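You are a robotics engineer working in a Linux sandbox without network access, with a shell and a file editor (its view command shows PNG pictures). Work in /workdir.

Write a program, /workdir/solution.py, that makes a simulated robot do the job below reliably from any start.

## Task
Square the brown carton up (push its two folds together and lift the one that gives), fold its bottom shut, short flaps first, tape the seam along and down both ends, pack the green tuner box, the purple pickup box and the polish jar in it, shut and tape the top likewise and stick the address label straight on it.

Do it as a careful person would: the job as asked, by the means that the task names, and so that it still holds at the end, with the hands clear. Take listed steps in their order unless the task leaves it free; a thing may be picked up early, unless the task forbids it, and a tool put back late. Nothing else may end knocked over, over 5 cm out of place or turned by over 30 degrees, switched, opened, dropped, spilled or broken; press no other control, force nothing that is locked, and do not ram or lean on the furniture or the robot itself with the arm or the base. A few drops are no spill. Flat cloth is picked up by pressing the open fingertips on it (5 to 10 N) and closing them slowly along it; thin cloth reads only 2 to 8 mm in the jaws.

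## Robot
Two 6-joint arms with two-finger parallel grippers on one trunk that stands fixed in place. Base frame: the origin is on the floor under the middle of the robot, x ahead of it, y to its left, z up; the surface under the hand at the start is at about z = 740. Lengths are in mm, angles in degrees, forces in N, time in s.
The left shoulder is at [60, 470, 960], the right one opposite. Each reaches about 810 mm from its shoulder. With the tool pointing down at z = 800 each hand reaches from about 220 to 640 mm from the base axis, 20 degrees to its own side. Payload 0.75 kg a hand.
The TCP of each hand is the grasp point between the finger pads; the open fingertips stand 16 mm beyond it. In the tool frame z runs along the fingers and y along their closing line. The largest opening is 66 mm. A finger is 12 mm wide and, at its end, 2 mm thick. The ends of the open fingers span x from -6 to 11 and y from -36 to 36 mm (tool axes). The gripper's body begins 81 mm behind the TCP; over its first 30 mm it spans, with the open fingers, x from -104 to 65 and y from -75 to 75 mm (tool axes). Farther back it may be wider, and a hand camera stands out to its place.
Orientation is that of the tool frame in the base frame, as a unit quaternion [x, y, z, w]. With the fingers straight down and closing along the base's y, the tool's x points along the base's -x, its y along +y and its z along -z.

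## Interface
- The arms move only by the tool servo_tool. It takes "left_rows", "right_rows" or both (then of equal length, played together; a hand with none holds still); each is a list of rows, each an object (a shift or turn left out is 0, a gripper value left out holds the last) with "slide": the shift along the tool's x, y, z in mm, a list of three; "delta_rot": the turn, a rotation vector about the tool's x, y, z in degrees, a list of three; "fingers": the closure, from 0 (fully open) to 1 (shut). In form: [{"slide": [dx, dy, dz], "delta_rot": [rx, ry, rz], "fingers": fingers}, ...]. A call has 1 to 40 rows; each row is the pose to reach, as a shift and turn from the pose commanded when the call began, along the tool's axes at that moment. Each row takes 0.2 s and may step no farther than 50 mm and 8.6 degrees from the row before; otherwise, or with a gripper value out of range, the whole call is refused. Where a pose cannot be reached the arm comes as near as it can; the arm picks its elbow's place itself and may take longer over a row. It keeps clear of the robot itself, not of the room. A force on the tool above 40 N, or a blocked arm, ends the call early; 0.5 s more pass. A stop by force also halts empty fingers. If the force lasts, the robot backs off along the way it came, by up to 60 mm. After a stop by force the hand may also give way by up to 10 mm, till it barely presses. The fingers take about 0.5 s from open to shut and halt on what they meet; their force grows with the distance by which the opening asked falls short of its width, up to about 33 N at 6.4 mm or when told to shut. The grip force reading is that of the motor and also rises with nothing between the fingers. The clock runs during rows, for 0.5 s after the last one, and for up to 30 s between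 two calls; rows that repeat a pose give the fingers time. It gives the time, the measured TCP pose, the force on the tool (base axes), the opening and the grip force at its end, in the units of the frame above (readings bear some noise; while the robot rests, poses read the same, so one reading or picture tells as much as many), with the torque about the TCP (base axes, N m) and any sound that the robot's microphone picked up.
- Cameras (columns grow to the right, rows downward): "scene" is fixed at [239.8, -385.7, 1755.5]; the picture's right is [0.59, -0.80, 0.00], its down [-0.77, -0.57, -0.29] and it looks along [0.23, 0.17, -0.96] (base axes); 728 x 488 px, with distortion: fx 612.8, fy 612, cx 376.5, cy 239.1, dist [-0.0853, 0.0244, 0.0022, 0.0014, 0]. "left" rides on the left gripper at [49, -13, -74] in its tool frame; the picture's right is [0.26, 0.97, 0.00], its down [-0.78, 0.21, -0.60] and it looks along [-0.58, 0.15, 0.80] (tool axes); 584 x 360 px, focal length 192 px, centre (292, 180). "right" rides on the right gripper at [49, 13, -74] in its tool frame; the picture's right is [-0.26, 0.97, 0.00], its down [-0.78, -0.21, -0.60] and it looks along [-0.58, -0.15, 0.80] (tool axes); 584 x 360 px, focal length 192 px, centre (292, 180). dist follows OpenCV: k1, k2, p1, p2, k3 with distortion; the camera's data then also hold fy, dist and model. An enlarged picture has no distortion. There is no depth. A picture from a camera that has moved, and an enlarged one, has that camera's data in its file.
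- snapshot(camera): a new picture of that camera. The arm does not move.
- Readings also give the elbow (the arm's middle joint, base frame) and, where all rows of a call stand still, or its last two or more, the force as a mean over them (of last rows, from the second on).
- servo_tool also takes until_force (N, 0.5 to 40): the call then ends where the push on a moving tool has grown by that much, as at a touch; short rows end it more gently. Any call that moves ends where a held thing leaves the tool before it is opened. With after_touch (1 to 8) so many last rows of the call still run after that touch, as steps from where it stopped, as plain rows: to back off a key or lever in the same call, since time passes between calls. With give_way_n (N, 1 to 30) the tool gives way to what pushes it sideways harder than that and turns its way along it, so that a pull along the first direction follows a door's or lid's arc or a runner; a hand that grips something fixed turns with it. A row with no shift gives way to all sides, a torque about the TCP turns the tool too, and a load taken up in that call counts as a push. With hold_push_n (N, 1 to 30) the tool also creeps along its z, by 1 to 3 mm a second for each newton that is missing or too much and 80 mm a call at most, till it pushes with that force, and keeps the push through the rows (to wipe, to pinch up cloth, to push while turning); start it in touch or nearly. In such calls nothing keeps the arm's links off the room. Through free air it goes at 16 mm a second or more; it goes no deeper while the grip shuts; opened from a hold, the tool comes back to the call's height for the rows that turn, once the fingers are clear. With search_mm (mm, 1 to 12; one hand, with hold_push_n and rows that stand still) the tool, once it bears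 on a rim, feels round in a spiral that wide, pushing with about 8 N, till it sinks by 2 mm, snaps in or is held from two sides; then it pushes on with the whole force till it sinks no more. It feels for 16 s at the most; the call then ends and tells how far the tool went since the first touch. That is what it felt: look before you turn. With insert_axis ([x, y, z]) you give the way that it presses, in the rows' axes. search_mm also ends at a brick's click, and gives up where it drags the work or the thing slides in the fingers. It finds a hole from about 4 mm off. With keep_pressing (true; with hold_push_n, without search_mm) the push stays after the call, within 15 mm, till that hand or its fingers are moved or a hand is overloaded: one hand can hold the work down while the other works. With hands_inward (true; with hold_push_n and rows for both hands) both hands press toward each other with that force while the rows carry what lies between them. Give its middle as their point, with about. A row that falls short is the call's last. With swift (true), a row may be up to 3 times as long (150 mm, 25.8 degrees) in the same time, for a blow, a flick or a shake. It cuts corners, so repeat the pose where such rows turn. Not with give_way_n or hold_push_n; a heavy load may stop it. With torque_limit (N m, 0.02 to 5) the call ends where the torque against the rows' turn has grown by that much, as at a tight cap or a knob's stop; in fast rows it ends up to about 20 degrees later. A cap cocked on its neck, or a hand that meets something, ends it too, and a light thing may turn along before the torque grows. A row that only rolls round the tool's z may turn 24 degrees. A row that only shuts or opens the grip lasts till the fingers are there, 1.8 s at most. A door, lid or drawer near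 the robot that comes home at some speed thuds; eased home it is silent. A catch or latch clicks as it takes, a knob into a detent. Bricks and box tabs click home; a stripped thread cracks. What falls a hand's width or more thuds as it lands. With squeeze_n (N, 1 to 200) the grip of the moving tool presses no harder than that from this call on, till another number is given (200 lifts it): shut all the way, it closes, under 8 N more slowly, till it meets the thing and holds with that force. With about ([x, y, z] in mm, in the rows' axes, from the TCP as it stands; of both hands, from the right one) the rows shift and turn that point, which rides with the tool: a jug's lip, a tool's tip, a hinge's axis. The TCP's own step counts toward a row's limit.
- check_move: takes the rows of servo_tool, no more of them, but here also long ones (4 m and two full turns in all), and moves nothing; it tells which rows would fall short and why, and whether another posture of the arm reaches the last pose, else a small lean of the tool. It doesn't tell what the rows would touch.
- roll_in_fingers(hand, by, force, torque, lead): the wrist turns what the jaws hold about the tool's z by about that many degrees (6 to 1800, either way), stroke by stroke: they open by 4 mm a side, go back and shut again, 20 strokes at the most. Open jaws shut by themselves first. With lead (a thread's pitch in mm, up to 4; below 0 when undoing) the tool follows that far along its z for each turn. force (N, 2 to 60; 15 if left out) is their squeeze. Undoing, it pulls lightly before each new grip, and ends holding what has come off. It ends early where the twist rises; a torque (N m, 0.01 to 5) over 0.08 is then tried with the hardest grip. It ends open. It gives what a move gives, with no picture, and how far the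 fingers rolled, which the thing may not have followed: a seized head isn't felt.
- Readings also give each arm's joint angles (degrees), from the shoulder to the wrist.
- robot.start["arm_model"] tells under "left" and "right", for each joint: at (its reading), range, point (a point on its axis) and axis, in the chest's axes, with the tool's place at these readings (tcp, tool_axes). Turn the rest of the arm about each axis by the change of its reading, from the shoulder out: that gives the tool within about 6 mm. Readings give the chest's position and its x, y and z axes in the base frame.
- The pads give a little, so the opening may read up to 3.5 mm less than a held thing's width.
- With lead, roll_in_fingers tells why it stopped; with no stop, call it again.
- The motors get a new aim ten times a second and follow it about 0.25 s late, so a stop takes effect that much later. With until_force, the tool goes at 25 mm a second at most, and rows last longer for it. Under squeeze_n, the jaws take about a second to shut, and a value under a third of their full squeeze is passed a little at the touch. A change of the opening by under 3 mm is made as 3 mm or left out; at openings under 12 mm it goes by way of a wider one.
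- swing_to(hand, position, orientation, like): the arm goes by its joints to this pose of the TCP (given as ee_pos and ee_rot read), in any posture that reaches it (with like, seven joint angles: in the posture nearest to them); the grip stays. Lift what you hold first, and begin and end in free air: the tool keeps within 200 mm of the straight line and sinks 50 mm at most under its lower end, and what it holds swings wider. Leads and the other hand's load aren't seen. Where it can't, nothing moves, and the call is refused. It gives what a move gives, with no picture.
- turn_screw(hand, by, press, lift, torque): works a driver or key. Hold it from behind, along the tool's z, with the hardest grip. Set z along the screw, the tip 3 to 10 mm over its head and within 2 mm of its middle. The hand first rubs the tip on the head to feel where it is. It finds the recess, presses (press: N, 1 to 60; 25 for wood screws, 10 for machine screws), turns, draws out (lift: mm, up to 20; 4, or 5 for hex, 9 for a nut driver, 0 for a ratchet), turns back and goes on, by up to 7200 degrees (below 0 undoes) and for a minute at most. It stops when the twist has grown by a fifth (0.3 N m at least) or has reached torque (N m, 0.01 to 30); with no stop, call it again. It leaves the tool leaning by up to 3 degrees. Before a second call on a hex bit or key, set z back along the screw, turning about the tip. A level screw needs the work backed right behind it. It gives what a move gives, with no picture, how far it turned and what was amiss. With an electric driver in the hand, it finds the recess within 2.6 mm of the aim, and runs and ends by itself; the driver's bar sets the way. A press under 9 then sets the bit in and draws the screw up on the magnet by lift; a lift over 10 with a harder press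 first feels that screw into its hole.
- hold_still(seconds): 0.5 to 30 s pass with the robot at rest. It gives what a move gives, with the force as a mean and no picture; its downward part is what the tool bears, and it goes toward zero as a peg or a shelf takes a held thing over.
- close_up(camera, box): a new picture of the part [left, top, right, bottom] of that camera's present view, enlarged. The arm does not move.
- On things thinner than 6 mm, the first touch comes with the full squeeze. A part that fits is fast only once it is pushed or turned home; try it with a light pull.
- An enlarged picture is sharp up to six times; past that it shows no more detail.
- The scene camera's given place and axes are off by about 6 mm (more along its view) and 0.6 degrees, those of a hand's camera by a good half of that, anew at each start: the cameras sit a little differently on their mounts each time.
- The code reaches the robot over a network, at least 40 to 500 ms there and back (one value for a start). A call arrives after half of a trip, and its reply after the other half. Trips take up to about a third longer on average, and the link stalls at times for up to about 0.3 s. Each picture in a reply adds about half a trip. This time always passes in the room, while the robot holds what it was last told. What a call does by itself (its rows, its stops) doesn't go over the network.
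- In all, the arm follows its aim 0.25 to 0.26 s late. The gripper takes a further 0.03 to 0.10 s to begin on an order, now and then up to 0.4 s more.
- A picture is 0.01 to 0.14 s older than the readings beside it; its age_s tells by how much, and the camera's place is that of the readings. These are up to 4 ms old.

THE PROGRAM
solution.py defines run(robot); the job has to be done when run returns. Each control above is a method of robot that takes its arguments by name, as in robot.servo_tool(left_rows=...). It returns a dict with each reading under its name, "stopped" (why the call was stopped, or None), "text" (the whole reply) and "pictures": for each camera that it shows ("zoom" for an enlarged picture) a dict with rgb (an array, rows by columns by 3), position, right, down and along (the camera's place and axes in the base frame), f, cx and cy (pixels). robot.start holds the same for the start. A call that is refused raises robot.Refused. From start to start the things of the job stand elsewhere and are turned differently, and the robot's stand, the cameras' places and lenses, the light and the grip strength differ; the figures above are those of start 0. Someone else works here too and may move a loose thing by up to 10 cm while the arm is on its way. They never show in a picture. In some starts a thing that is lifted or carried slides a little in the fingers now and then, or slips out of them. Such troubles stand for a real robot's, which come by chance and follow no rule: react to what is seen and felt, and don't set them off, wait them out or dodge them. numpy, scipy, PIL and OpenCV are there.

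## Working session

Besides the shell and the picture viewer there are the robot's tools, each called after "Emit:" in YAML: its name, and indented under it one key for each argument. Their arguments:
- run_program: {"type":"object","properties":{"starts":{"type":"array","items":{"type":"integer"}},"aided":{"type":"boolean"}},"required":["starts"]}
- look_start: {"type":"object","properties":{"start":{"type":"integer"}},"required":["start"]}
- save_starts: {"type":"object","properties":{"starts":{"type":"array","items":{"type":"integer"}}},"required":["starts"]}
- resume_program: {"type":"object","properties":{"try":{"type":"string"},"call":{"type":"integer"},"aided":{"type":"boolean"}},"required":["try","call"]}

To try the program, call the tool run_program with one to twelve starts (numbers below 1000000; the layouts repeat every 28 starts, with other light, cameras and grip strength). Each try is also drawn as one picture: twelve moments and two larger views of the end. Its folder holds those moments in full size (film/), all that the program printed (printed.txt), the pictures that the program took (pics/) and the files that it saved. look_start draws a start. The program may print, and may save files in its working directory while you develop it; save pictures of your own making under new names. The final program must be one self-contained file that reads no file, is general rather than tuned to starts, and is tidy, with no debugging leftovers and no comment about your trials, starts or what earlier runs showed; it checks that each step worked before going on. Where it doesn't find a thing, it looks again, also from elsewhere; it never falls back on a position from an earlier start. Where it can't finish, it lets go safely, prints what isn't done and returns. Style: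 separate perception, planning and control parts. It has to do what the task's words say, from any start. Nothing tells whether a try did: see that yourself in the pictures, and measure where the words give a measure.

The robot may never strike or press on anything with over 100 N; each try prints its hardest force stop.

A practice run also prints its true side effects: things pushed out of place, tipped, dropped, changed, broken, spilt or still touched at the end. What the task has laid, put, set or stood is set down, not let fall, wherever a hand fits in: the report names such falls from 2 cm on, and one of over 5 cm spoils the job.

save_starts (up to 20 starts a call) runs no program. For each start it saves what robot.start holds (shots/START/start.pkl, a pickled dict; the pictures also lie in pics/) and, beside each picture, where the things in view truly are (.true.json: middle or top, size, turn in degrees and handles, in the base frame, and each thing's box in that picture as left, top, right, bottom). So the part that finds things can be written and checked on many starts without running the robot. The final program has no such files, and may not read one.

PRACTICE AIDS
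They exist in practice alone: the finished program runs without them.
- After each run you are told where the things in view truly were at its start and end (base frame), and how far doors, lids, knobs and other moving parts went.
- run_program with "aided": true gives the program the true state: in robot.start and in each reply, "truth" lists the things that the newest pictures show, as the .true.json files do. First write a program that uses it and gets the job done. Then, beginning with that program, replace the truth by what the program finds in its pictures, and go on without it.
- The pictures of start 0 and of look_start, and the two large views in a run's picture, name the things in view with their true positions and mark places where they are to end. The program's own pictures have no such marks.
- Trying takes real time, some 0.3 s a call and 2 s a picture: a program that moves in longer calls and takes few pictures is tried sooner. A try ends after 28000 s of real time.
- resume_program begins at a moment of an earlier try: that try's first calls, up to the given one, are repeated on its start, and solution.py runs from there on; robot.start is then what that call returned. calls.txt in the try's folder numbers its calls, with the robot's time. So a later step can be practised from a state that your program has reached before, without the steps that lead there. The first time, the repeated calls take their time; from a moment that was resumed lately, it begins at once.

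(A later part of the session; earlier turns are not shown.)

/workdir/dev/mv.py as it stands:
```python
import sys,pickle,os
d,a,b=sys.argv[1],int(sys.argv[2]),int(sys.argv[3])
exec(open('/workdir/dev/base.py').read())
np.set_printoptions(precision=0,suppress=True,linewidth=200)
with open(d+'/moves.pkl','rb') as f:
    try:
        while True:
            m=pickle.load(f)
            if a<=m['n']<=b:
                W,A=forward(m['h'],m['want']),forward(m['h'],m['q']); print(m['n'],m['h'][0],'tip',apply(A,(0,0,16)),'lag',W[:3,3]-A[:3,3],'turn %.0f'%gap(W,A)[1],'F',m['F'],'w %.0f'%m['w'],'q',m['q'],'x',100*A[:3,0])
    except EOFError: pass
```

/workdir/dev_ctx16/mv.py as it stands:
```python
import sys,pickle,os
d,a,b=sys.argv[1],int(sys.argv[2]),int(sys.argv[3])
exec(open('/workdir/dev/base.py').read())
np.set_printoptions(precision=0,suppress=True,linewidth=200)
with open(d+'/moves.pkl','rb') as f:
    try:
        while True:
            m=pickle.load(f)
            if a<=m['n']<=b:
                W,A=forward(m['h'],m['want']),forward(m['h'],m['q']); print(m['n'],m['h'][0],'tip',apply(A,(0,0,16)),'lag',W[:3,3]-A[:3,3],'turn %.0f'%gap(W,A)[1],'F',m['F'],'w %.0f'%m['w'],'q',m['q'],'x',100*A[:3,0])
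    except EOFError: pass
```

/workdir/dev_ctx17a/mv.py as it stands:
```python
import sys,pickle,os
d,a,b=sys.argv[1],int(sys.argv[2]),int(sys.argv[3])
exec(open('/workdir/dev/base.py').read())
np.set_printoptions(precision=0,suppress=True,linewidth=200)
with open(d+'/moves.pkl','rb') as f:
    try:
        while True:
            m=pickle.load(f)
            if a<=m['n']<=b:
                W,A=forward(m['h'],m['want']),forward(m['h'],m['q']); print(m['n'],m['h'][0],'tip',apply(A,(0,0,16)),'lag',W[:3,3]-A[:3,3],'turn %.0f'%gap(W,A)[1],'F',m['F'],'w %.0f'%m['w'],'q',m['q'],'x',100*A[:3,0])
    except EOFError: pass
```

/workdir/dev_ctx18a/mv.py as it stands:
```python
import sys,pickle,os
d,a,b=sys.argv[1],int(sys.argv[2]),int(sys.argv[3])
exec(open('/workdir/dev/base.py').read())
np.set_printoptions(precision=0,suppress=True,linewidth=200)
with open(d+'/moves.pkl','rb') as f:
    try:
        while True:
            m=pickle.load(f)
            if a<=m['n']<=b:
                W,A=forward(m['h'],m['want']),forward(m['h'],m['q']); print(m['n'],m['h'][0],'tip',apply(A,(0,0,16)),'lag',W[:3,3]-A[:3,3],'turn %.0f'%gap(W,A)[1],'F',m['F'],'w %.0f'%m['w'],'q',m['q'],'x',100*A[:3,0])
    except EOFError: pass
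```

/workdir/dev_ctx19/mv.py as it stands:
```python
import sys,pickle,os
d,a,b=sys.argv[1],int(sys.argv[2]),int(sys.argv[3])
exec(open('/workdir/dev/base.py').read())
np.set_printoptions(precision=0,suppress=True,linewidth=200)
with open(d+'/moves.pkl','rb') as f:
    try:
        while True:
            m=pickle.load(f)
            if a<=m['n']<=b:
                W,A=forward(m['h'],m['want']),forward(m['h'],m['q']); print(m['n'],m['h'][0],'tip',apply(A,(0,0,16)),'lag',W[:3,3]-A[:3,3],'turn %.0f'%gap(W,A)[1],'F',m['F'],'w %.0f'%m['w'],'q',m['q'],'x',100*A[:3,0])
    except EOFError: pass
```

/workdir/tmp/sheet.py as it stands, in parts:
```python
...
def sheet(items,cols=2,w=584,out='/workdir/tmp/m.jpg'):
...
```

```bash
cd /workdir && cat tmp/sheet.py; python3 dev/mv.py runs/097_start56 215 238 | cut -c1-200; python3 - <<'E'
exec(open('/workdir/tmp/sheet.py').read())
sheet([('097_start56',n) for n in (214,218,220,221,222,229,230,231,236)],3,620)
E
```

```text
import sys
exec(open('/workdir/dev/pic.py').read())
from PIL import Image, ImageDraw
def sheet(items,cols=2,w=584,out='/workdir/tmp/m.jpg'):
    ims=[]
    for it in items:
        d,n=it[:2]; f=pic('/workdir/runs/'+d,n); im=Image.open(f).convert('RGB')
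        if len(it)>2: im=im.crop(it[2])
        im=im.resize((w,int(im.height*w/im.width)),Image.LANCZOS); ImageDraw.Draw(im).text((4,4),'%s #%d'%(d,n),fill=(255,255,0)); ims.append(im)
    h=max(i.height for i in ims); rows=(len(ims)+cols-1)//cols
    S=Image.new('RGB',(cols*w,rows*h))
    for i,im in enumerate(ims): S.paste(im,((i%cols)*w,(i//cols)*h))
    S.save(out,quality=88)
215 r tip [ 467. -246.  969.] lag [ 2. -0. -2.] turn 0 F [13. -1. -3.] w 43 q [ 3. 32. 90. 72. 93.  3.] x [-80.  -7.  60.]
216 r tip [ 467. -246.  969.] lag [ 2. -1. -2.] turn 1 F [10. -1. -1.] w 3 q [ 3. 32. 90. 72. 93.  3.] x [-80.  -7.  59.]
217 l tip [ 341.  -26. 1017.] lag [ 1. -0.  3.] turn 1 F [ 2.  0. -7.] w 26 q [ 77.  20.  91. -73.  51.  35.] x [ 12.  90. -42.]
217 r tip [ 465. -247.  967.] lag [ 3. -1. -4.] turn 0 F [ 1.  1. -0.] w 3 q [ 2. 32. 92. 73. 93. -2.] x [-83.  -9.  55.]
219 l tip [ 239. -118. 1009.] lag [ 1. -2. -0.] turn 0 F [-3. 17. -3.] w 46 q [ 77.  27.  67. -16.  51.  26.] x [-42.  67. -62.]
223 l tip [ 255. -170.  999.] lag [ 2. -0. -3.] turn 0 F [-6. 24. -6.] w 46 q [ 76.  40.  46. -11.  57.  21.] x [-42.  67. -62.]
224 l tip [ 258. -170.  999.] lag [-1. -0. -3.] turn 1 F [-4. 12. -1.] w 3 q [ 76.  41.  46. -11.  57.  21.] x [-44.  66. -62.]
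225 r tip [ 436. -263.  936.] lag [ 1.  1. -1.] turn 1 F [-11.  -2.  15.] w 48 q [ 4. 34. 88. 59. 97. 65.] x [ 4. 43. 90.]
226 r tip [ 436. -263.  936.] lag [ 1.  1. -1.] turn 1 F [-10.  -2.  14.] w 48 q [ 4. 34. 88. 59. 97. 65.] x [ 4. 43. 90.]
227 r tip [ 456. -253.  931.] lag [ 2. -0. -2.] turn 1 F [12.  0.  9.] w 0 q [ 4. 35. 87. 61. 93. 54.] x [-15.  36.  92.]
228 r tip [ 456. -253.  931.] lag [ 2. -0. -2.] turn 1 F [12.  0.  8.] w 0 q [ 4. 35. 87. 61. 93. 53.] x [-15.  36.  92.]
232 l tip [ 333. -134.  944.] lag [ 8.  0. -9.] turn 1 F [-2.  1. 25.] w 48 q [68. 39. 60. -9. 44. 15.] x [-44.  65. -62.]
233 l tip [ 332. -134.  944.] lag [ 8.  0. -9.] turn 1 F [-3.  3. 28.] w 48 q [68. 39. 60. -9. 44. 16.] x [-44.  65. -62.]
234 l tip [ 332. -134.  944.] lag [ 8.  0. -9.] turn 1 F [  4. -12.  35.] w 48 q [68. 39. 60. -9. 44. 16.] x [-45.  65. -62.]
235 l tip [ 332. -134.  944.] lag [ 8. -0. -9.] turn 1 F [  4. -13.  36.] w 48 q [68. 38. 60. -9. 44. 16.] x [-45.  64. -62.]
237 r tip [ 457. -252. 1001.] lag [ 1. -1. -2.] turn 0 F [-0.  0. -6.] w 0 q [ 4. 29. 83. 62. 98. 63.] x [-14.  35.  93.]
```

View /workdir/tmp/m.jpg

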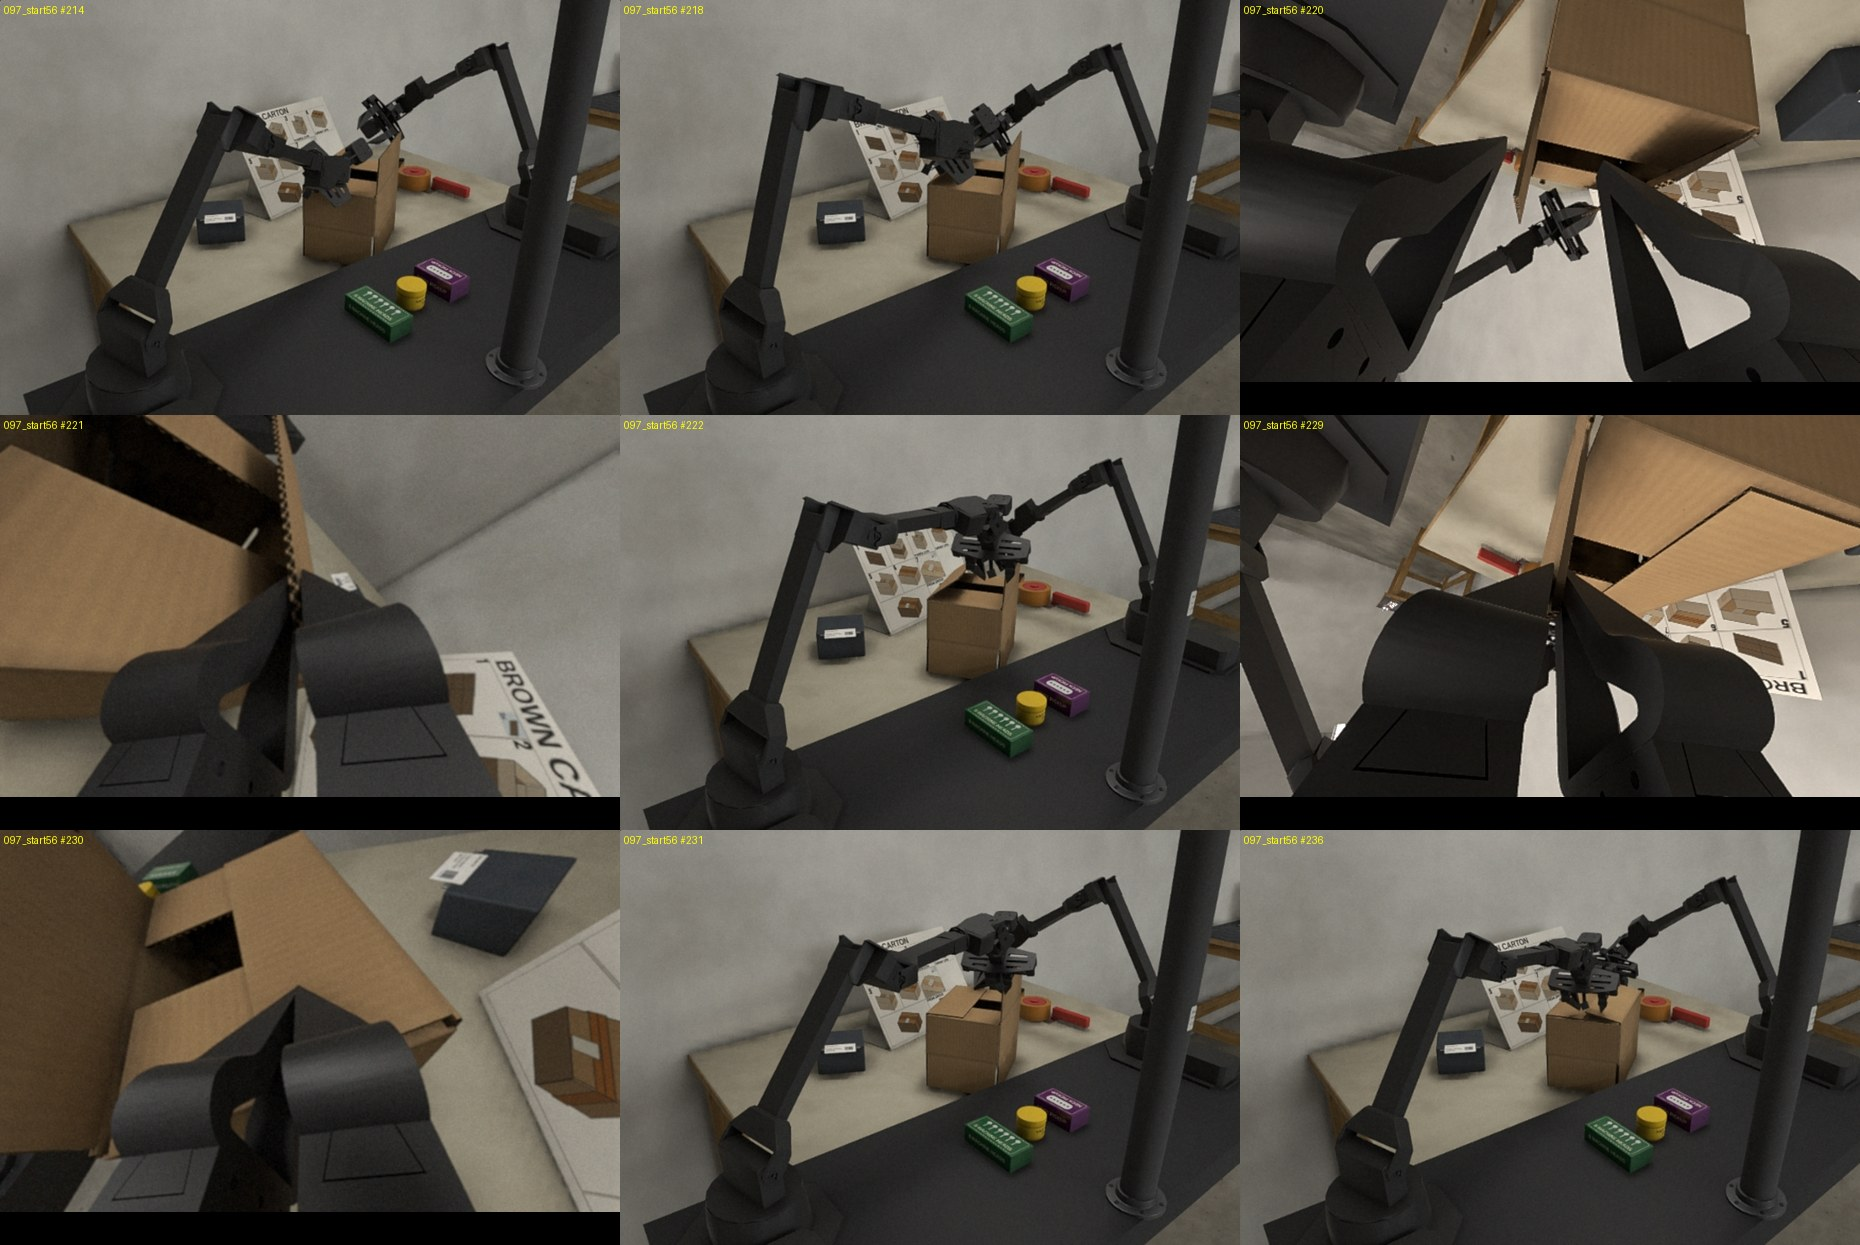

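```bash
cd /workdir && ls runs/097_start56/pics/*.png | tail -14 | xargs -n1 basename | tr '\n' ' '; grep -n "snapshot" runs/097_start56/calls.txt | tail -14 | awk '{print $1}' | tr '\n' ' '; python3 - <<'E'
exec(open('/workdir/tmp/sheet.py').read())
b=(330,130,520,330)
sheet([('097_start56',236,b),('097_start56',238,b),('097_start56',240),('097_start56',241)],2,800)
E
sed -n '/^FLATTENING/,/^def /p;/^def high_pinch/,/^$/p;/^FRONT_GRASPS/,/^$/p;/^def front_flap/,/^$/p;/^def flap_pose/,/^$/p' dev/plan.py
```

```text
254_right.png 255_scene.png 260_scene.png 262_scene.png 264_left.png 265_right.png 266_scene.png 268_left.png 269_right.png 270_scene.png 271_left.png 273_right.png 274_scene.png 275_scene.png 230:230 231:231 236:236 238:238 240:240 241:241 242:242 244:244 245:245 246:246 247:247 249:249 250:250 251:251 def flap_pose(H, grasp, angle, turn, opening=CARD, height=62.0):
    """A hand astride a flap, the outer fingertip on it; grasp gives the place along the hinge, the lean along it and the roll."""
    along, lean, roll = grasp
    turned = H[:3, :3] @ rot(X, -turn)
    return fingertip_pose(on_flap(H, angle, height, along) + opening / 2 * turned[:, 1],
                          turned @ rot(Y, lean) @ aim(-Z, Y) @ rz(roll), -turned[:, 2])

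FRONT_GRASPS = [(-x, -lean, 0, 0) for x, lean in ((99, 34), (97, 38), (95, 42))]
FROM_ABOVE, FROM_NEAR, FROM_THE_END = vec(0, 0, 73), vec(0, 0, 56), vec(-50, 0, 12)
LEVERED, PINCH_FOLD = 24.0, 55.0

FLATTENING = [(56, 56, CARD), (61, 60, CARD), (62, 56, 8), (63, 49, 13), (64, 42, 18), (66, 34, 24), (68, 26, 30), (71, 18, 37),
              (75, 10, 43), (79, 3, 46)]
TILTING = [(83, -3, 48), (87, -9, 48), (91, -14, 48)]
SHUTTING = [(91, -14, 39), (91, -14, 30), (91, -13, 21), (91, -9, 12), (91, -4, 5), (91, 0, 0)]
STRADDLING = [(83, 0, 48), (87, 0, 48), (91, 0, 48)]
SURFACE = 5.75


def body_block(carton):
def high_pinch(H, grasp, angle, turn, opening=CARD):
    """A hand astride a long flap; the last of the grasp's values tells how far it swivels as it turns back."""
    P = pose(on_flap(H, angle, 60, grasp[0]))
    return P @ pose(R=rz(grasp[3] * np.clip(1 - turn / 50, 0, 1))) @ inv(P) @ flap_pose(H, grasp[:3], angle, turn, opening, 60)

def front_flap_path(carton, grasp):
    """The outline of the left hand's way as it folds the front flap; it ends with a fingertip on either side of the seam."""
    return [high_pinch(carton.hinge('front'), grasp, *row) for row in [(a, a) for a in range(0, 60, 12)] + FLATTENING[1::2] + STRADDLING[-1:]]

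def front_flap_cost(carton, grasp, blocks):
    path = front_flap_path(carton, grasp)
    return (strain('left', [shifted(path[0], carton.hinge('front')[:3, :3] @ FROM_THE_END)] + path)
            + shortfall(clearance(path, blocks + [TOP], 48), 25, 6) - grasp[1] / 100)
```

View /workdir/tmp/m.jpg

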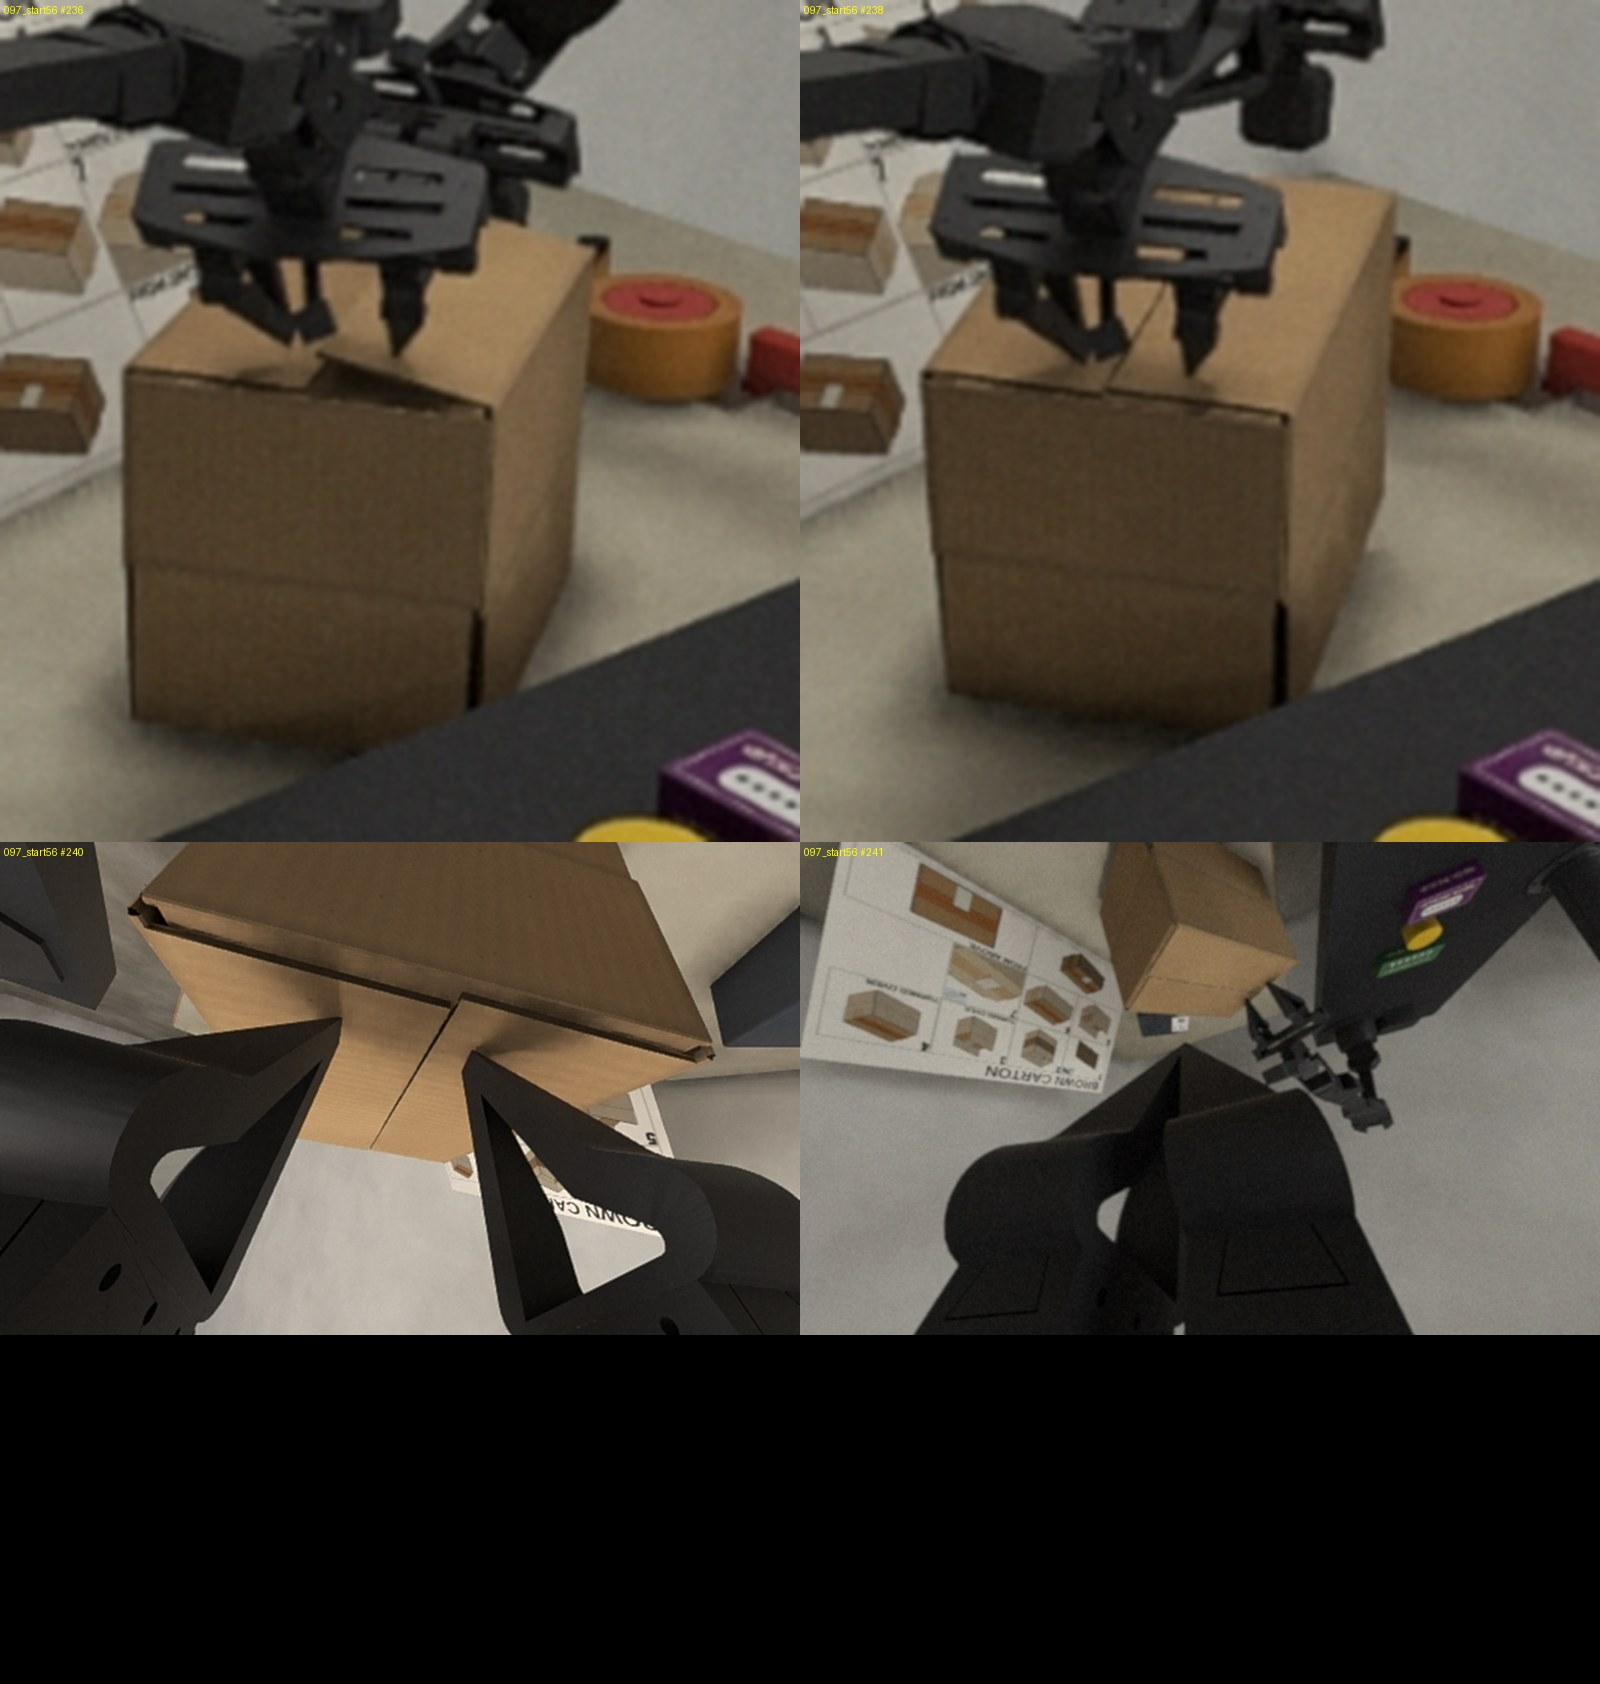

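```bash
cd /workdir && grep "^plan" runs/097_start22/log.txt | tail -12; python3 dev/mv.py runs/097_start22 200 226 | cut -c1-200; sed -n '/^def plan_tipping/,/^$/p;/^def tipping_p/,/^$/p;/^TIPPING/,/^$/p' dev/plan.py; python3 - <<'E'
exec(open('/workdir/tmp/sheet.py').read())
sheet([('097_start22',n) for n in (203,204,205,212,213,214)],3,620)
E
```

```text
plan slide the carton 0,-85,26 0.0
plan find room for the  435,-140,740 3.2
plan slide the carton 0,-85,26 0.0
plan find room for the  435,-140,740 5.7
plan slide the carton 0,-85,26 0.0
plan find room for the  484,-145,740 4.8
plan square the carton ((-60 0) 75) 4.1
plan stand the carton u ((360 -230 40) (1 50 20 0)) 0.2
plan stand the carton u ((350 -230 20) (-1 15 28 0)) 0.3
plan stand the carton u ((350 -230 20) (-1 15 28 0)) 0.3
plan stand the carton u ((350 -230 20) (-1 15 28 0)) 0.3
plan stand the carton u ((350 -230 20) (-1 15 28 0)) 0.3
202 r tip [385. -33. 964.] lag [ 1.  0. -1.] turn 0 F [ -5. -18.   1.] w 46 q [ 75.  45.  62. -68.  93. 110.] x [-31.  15. -94.]
206 r tip [409. -99. 875.] lag [ 1.  0. -2.] turn 0 F [ 4. 15. -7.] w 46 q [ 70.  44.  84. -71.  82. 128.] x [-31.  15. -94.]
207 r tip [410. -99. 876.] lag [ 1.  1. -3.] turn 0 F [ 4. 14. -6.] w 0 q [ 70.  44.  85. -71.  82. 128.] x [-31.  14. -94.]
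208 r tip [410. -99. 876.] lag [ 0.  1. -3.] turn 0 F [ 1.  6. -5.] w 46 q [ 70.  44.  85. -71.  82. 128.] x [-31.  14. -94.]
209 r tip [385. -33. 875.] lag [ 0.  0. -2.] turn 0 F [ -3. -17.   3.] w 46 q [ 75.  53.  65. -68.  89. 120.] x [-31.  14. -94.]
211 r tip [ 417. -505. 1118.] lag [-0.  1.  1.] turn 0 F [12. -5.  4.] w 46 q [-27.   3.  81.  38. 105. -99.] x [-14. -77. -63.]
216 r tip [ 323. -242.  927.] lag [-0.  1. -1.] turn 0 F [0. 2. 4.] w 46 q [ 72.  16. 118. -58.  83. 136.] x [-38.  27. -88.]
220 r tip [ 318. -332.  838.] lag [-1. -1. -2.] turn 1 F [ 2.  8. -8.] w 46 q [ 68.  21. 138. -67.  69. 158.] x [-37.  28. -89.]
221 r tip [ 319. -332.  838.] lag [-2. -0. -2.] turn 0 F [ 2.  8. -7.] w 0 q [ 67.  21. 138. -68.  69. 158.] x [-38.  28. -88.]
222 r tip [ 319. -333.  839.] lag [-2.  0. -3.] turn 0 F [ 2.  6. -5.] w 46 q [ 67.  21. 138. -68.  69. 158.] x [-38.  28. -88.]
223 r tip [ 321. -241.  837.] lag [ 1.  1. -1.] turn 0 F [-2. -8.  3.] w 46 q [ 73.  29. 119. -60.  75. 149.] x [-38.  27. -88.]
225 r tip [ 444. -541. 1106.] lag [ 1. -1.  1.] turn 0 F [-1.  1. -7.] w 46 q [ -29.   11.   73.   38.  107. -101.] x [-14. -77. -63.]
def tipping_pose(F, W, angle, grasp, back=0.0, turn=0.0):
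    """A hand on a short bottom flap; grasp gives its side, the offset along it, the fingers' slope and their roll."""
    side, offset, slope, roll = grasp
    return tipped(F, W, angle) @ pose((-108 - back, side * (LENGTH + CARD) / 2, offset), level(0, slope + turn, roll))

def tipping_path(F, W, grasp):
    return ([tipping_pose(F, W, 0, grasp, 50)] + [tipping_pose(F, W, a, grasp) for a in range(0, 91, 10)]
            + [tipping_pose(F, W, 90, grasp, 25, -10), tipping_pose(F, W, 90, grasp, 52, -20)])

def plan_tipping(F, blocks):
    """Where the right hand stands the carton up, and by which grasp."""
    def cost(option):
        spot, grasp = option
        path = tipping_path(F, place(*spot), grasp)
        return (shortfall(max(ease('right', path, 0), ease('right', path, 1)), 20, 3) + shortfall(clearance(path, blocks + [TOP], 46), 20, 5)
                + shortfall(room[spot], 40, 20) + abs(spot[1] + 150) / 500 + abs(spot[2] - 45) / 200)
```

View /workdir/tmp/m.jpg

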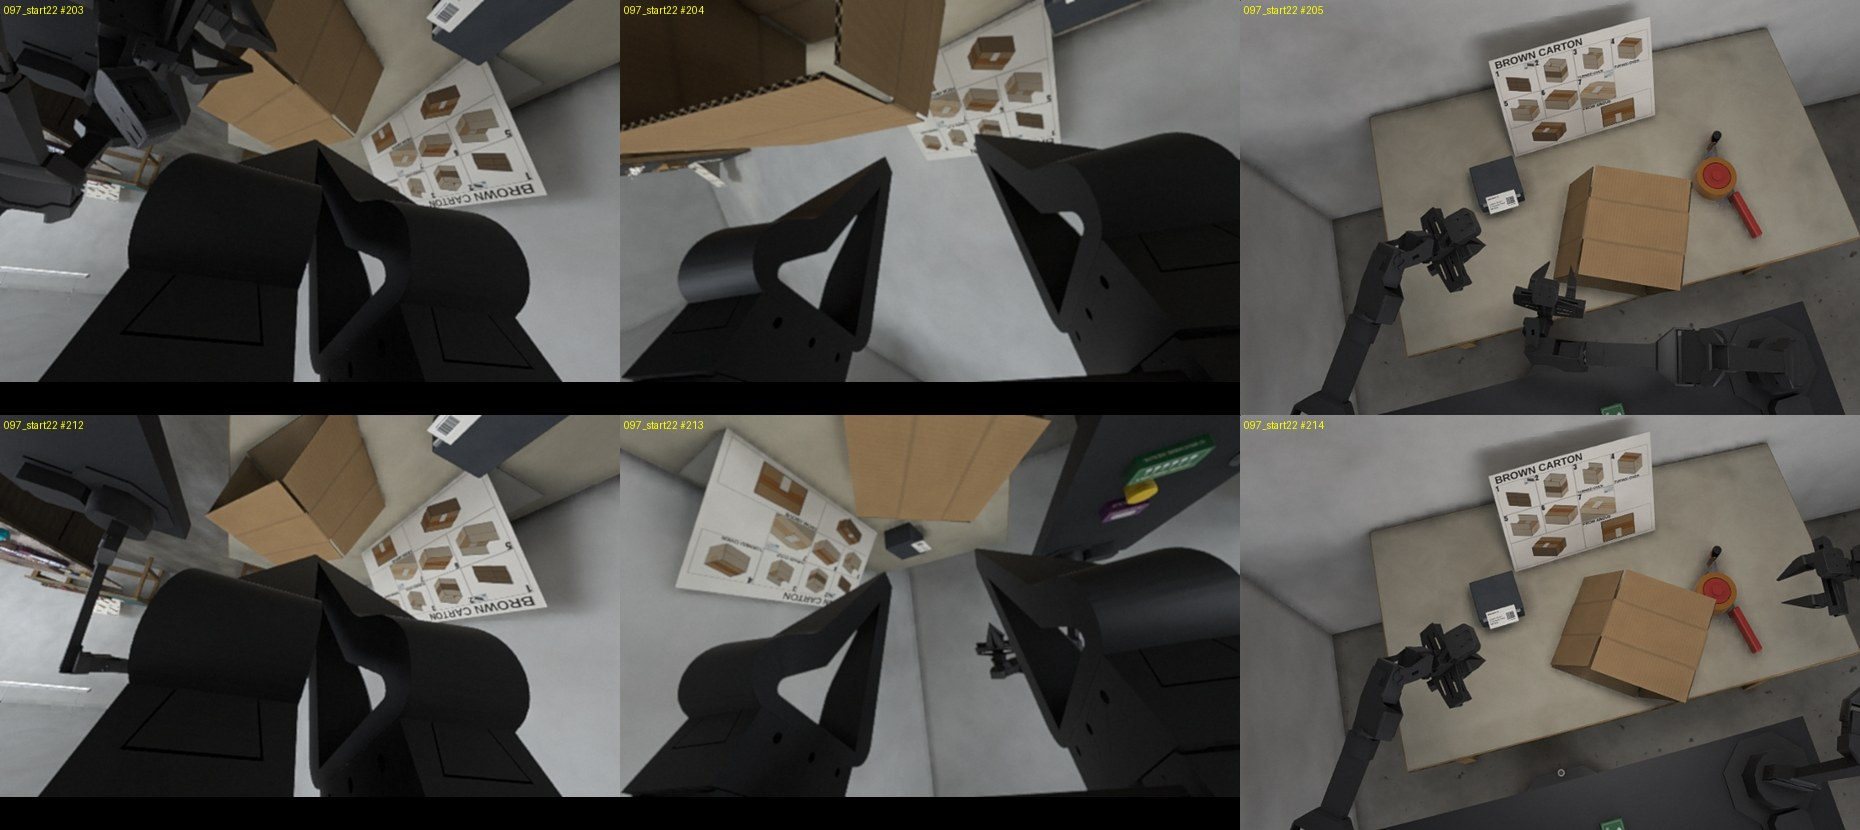

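```bash
cd /workdir && grep -h "square_up done" runs/09[137]*/log.txt | sed 's/.*wall//' | tr '\n' ' '; echo; grep -c "plan slide the carton 0,-85" runs/09[137]*/log.txt | tr '\n' ' '; echo; python3 dev/mv.py runs/097_start22 78 110 | grep " r " | cut -c1-120; sed -n 1,30p dev/shape.py; sed -n '/^def plan_flat/,/^$/p' dev/plan.py; python3 - <<'E'
exec(open('/workdir/tmp/sheet.py').read())
sheet([('097_start22',n) for n in (76,77,90,109)],2,728)
E
```

```text
 71  72  71  70  71  70  69  70  71  70  71  72  71  70  70  73  71  70  72  70  72  71  70  71  71 
runs/091_start10/log.txt:1 runs/091_start12/log.txt:1 runs/091_start18/log.txt:1 runs/091_start19/log.txt:1 runs/091_start20/log.txt:1 runs/091_start44/log.txt:1 runs/091_start5/log.txt:0 runs/091_start9/log.txt:1 runs/093_start11/log.txt:0 runs/093_start13/log.txt:1 runs/093_start14/log.txt:7 runs/093_start15/log.txt:0 runs/093_start28/log.txt:1 runs/093_start3/log.txt:1 runs/093_start44/log.txt:1 runs/093_start5/log.txt:0 runs/093_start7/log.txt:0 runs/093_start8/log.txt:1 runs/097_start17/log.txt:1 runs/097_start21/log.txt:1 runs/097_start22/log.txt:4 runs/097_start23/log.txt:1 runs/097_start24/log.txt:1 runs/097_start25/log.txt:1 runs/097_start26/log.txt:3 runs/097_start27/log.txt:1 runs/097_start56/log.txt:1 runs/097_start6/log.txt:1 
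78 r tip [ 460. -248.  762.] lag [ 0. -1. -2.] turn 0 F [3. 3. 4.] w 66 q [29. 36. 93. -0. 51. 55.] x [-90.  44.  -0.]
79 r tip [ 460. -248.  758.] lag [-0. -1. -1.] turn 0 F [3. 2. 5.] w 66 q [29. 36. 93. -0. 50. 55.] x [-90.  44.  -0.]
80 r tip [ 459. -248.  754.] lag [ 1. -1. -0.] turn 0 F [2. 0. 4.] w 66 q [29. 37. 93. -0. 50. 55.] x [-90.  44.  -0.]
81 r tip [ 459. -248.  753.] lag [ 1. -1. -2.] turn 0 F [4. 2. 5.] w 66 q [29. 37. 93. -0. 49. 55.] x [-90.  44.  -0.]
82 r tip [ 459. -248.  752.] lag [ 0. -1. -4.] turn 0 F [ 3.  1. 12.] w 66 q [29. 37. 94. -0. 49. 55.] x [-90.  44.  -0.
83 r tip [ 459. -248.  752.] lag [ 0. -1. -4.] turn 0 F [ 5.  4. 16.] w 66 q [29. 37. 94. -0. 49. 56.] x [-90.  44.  -1.
84 r tip [ 438. -227.  753.] lag [-3.  2. -5.] turn 1 F [10.  3.  0.] w 66 q [33. 36. 96. -1. 48. 33.] x [-100.   -1.   
85 r tip [ 435. -224.  753.] lag [-0. -1. -5.] turn 1 F [ 8.  2. -1.] w 66 q [33. 36. 96. -1. 47. 33.] x [-100.   -1.   
86 r tip [ 432. -223.  854.] lag [ 3. -2.  1.] turn 1 F [-1. -2. -7.] w 66 q [34. 25. 93. -0. 63. 33.] x [-100.   -1.   
87 r tip [ 399. -498. 1039.] lag [ 0. -1.  2.] turn 0 F [11. -5.  1.] w 66 q [ -27.    0.  100.   37.   93. -109.] x [-1
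92 r tip [ 452. -232.  856.] lag [ 1.  1. -1.] turn 0 F [-11.  -7.   0.] w 66 q [31. 27. 89.  0. 65. 59.] x [-89.  46.  
96 r tip [ 453. -232.  762.] lag [ 0.  0. -2.] turn 0 F [4. 2. 4.] w 66 q [31. 36. 93. -0. 51. 59.] x [-88.  47.  -0.]
97 r tip [ 453. -232.  758.] lag [ 0.  0. -1.] turn 0 F [4. 2. 4.] w 66 q [31. 37. 93. -0. 50. 59.] x [-88.  47.  -0.]
98 r tip [ 452. -232.  755.] lag [ 1.  0. -1.] turn 0 F [4. 3. 4.] w 66 q [31. 37. 93. -0. 50. 59.] x [-88.  47.  -0.]
99 r tip [ 451. -232.  752.] lag [ 2.  1. -1.] turn 0 F [0. 0. 6.] w 66 q [31. 37. 93. -0. 50. 59.] x [-88.  47.  -0.]
100 r tip [ 451. -232.  752.] lag [ 2.  1. -4.] turn 0 F [-4. -3. 12.] w 66 q [31. 37. 93. -0. 49. 60.] x [-88.  47.  -0
101 r tip [ 451. -232.  752.] lag [ 2.  1. -7.] turn 0 F [-7. -3. 16.] w 66 q [31. 37. 93. -0. 49. 59.] x [-88.  47.  -0
102 r tip [ 452. -232.  752.] lag [ 2.  1. -7.] turn 0 F [-7. -5. 19.] w 66 q [31. 37. 93. -0. 50. 59.] x [-88.  47.  -0
103 r tip [ 439. -227.  752.] lag [-3.  2. -7.] turn 1 F [7. 1. 3.] w 66 q [33. 36. 96. -1. 47. 34.] x [-100.    1.   -1
104 r tip [ 437. -225.  752.] lag [-2.  0. -7.] turn 1 F [12.  3.  4.] w 66 q [33. 36. 96. -1. 47. 33.] x [-100.   -1.  
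105 r tip [ 433. -226.  854.] lag [2. 1. 1.] turn 1 F [-2. -1. -8.] w 66 q [33. 25. 92.  0. 63. 32.] x [-100.   -1.    1
106 r tip [ 399. -500. 1039.] lag [1. 0. 2.] turn 0 F [10. -5.  2.] w 66 q [ -27.    0.  100.   37.   93. -110.] x [-13.
def lattice(xs, ys, zs):
    return np.array(np.meshgrid(xs, ys, zs), float).reshape(3, -1).T


def cuboid(size, middle=(0, 0, 0)):
    return lattice(*[(-s / 2, s / 2) for s in size]) + middle


def cylinder(radius, low, high, n=20):
    a = np.linspace(0, 2 * np.pi, n, endpoint=False)
    return np.array([(radius * np.cos(t), radius * np.sin(t), z) for t in a for z in (low, high)])


def place(x, y, yaw, z=TABLE):
    return pose((x, y, z), rz(yaw))


def heading(v):
    return np.degrees(np.arctan2(v[1], v[0]))


def wrapped(angle, period=360.0):
    return (angle + period / 2) % period - period / 2


LENGTH, WIDTH, WALL, FLAP, CARD = 240.0, 170.0, 101.0, 85.5, 3.5
SIDES = ('left', 'front', 'right', 'back')


def wall_frames(corner):
def plan_flat(here, blocks, bother):
    """The place to which the flat carton is best slid, so that the hands have room to square it; bother is the cost of sliding."""
    room = min(room_for(lying(here, 2), blocks), 20)
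```

View /workdir/tmp/m.jpg

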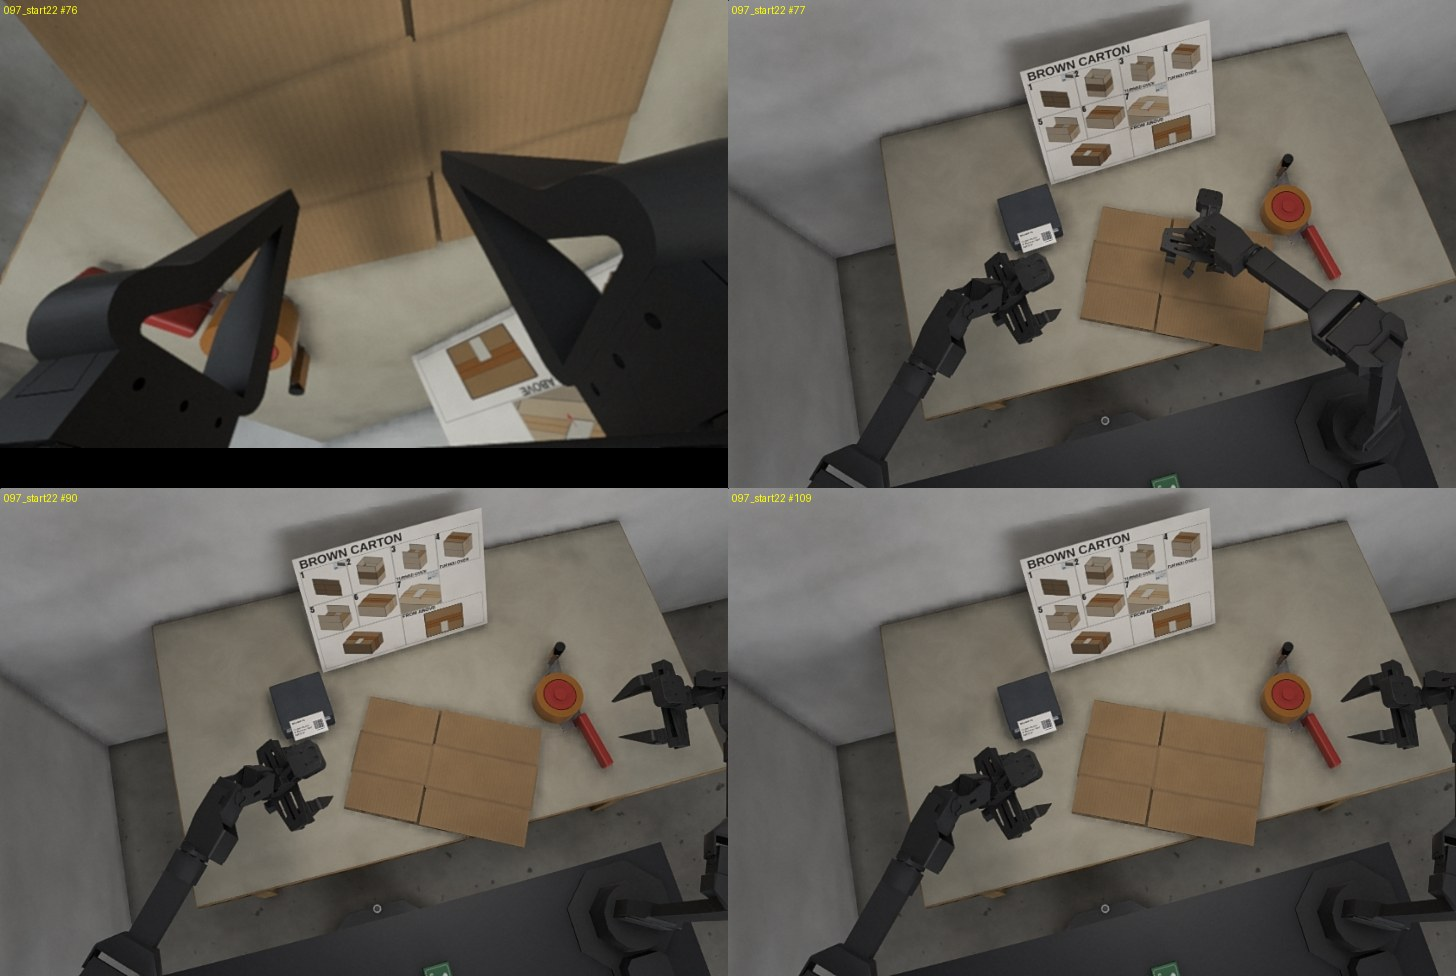

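```bash
cd /workdir && grep -n "TAPE\|BLOCKED\|locate #\|   !" runs/097_start6/log.txt runs/097_start27/log.txt runs/097_start26/log.txt runs/097_start23/log.txt | cut -c1-260; grep -c nearest runs/097_start17/log.txt; grep nearest runs/097_start17/log.txt | head -3 | cut -c1-200; grep -n "tape_is_whole\|TAPE" dev/dbg.py
```

```text
runs/097_start6/log.txt:4:[BLOCKED] #36 t=89 | L 366,55,773 lag -6,4,-23 F -6,9,23 w 64
runs/097_start6/log.txt:6:   locate #39 green tuner box False -60,21,-3
runs/097_start6/log.txt:100:  TAPE True R 43,38,38,38,39,36,35,5,-99 L 82,80,79,79,79,79,72,1,0 T min 54
runs/097_start6/log.txt:192:  TAPE False R 42,41,40,39,37,40,38,42,40 L 0,1,0,0,0,45,47,46,43 T min 55
runs/097_start6/log.txt:228:  TAPE False R 45,41,39,41,40,40,42,40,39 L 0,0,0,-1,0,43,48,48,43 T min 55
runs/097_start6/log.txt:264:  TAPE False R 41,41,44,41,38,40,42,42,37 L 0,0,0,-1,0,42,44,45,45 T min 55
runs/097_start27/log.txt:1:   locate #29 purple pickup box False ?
runs/097_start27/log.txt:2:   locate #31 purple pickup box False ?
runs/097_start27/log.txt:3:   locate #32 purple pickup box False ?
runs/097_start27/log.txt:99:  TAPE False R 45,47,48,49,50,50,52,9,-1 L 95,81,0,0,0,0,0,0,0 T min 57
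runs/097_start27/log.txt:134:  TAPE True R 43,46,48,49,50,55,53,9,0 L 95,93,90,91,94,93,81,2,-1 T min 58
runs/097_start27/log.txt:185:   !562 stopped in row 12 (left hand): the force on the tool passed its limit at 40 N (the readings are from after the stop); the commanded pose is now the measured one
runs/097_start27/log.txt:236:  TAPE True R 48,40,36,35,36,38,39,37,36 L 77,77,74,71,70,67,60,48,46 T min 58
runs/097_start26/log.txt:32:   !186 stopped in row 6 (right hand): the force on the tool passed its limit at 40 N (the readings are from after the stop) (hand on the other arm); the commanded pose is now the measured one
runs/097_start26/log.txt:101:  TAPE True R 57,60,57,59,60,64,65,38,-99 L 62,64,63,63,66,68,60,1,1 T min 59
runs/097_start26/log.txt:190:  TAPE True R 52,45,43,41,42,37,41,41,37 L 56,54,57,51,52,50,48,46,45 T min 58
runs/097_start23/log.txt:101:  TAPE True R 44,45,43,45,43,43,40,8,0 L 90,86,88,87,87,88,64,0,0 T min 55
runs/097_start23/log.txt:113:[BLOCKED] #360 t=688 | R 485,-249,855 lag -11,-5,-20 F 4,6,19 w 48
runs/097_start23/log.txt:194:  TAPE True R 41,40,37,37,39,41,42,39,38 L 57,58,55,56,54,53,55,45,46 T min 56
13
   nearest right 3,1 86,56,17,-66,111,17
   nearest right 4,1 86,57,17,-66,111,17
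   nearest right 5,2 87,58,17,-67,111,17
160:_whole=tape_is_whole
161:def tape_is_whole(views,c):
163:    print('  TAPE',r,*['%s %s'%(n,J(tape_shown(views,apply(U,lattice((k*123.5,),(0,),np.arange(-4,-70,-8))),U[:3,1],k*U[:3,0]))) for n,k in(('R',-1),('L',1))],'T min',J(tape_shown(views,apply(U,lattice(np.linspace(-114,114,13),(0,),(5.75,))),U[:3,1],Z).min(keepdims=True)))
```

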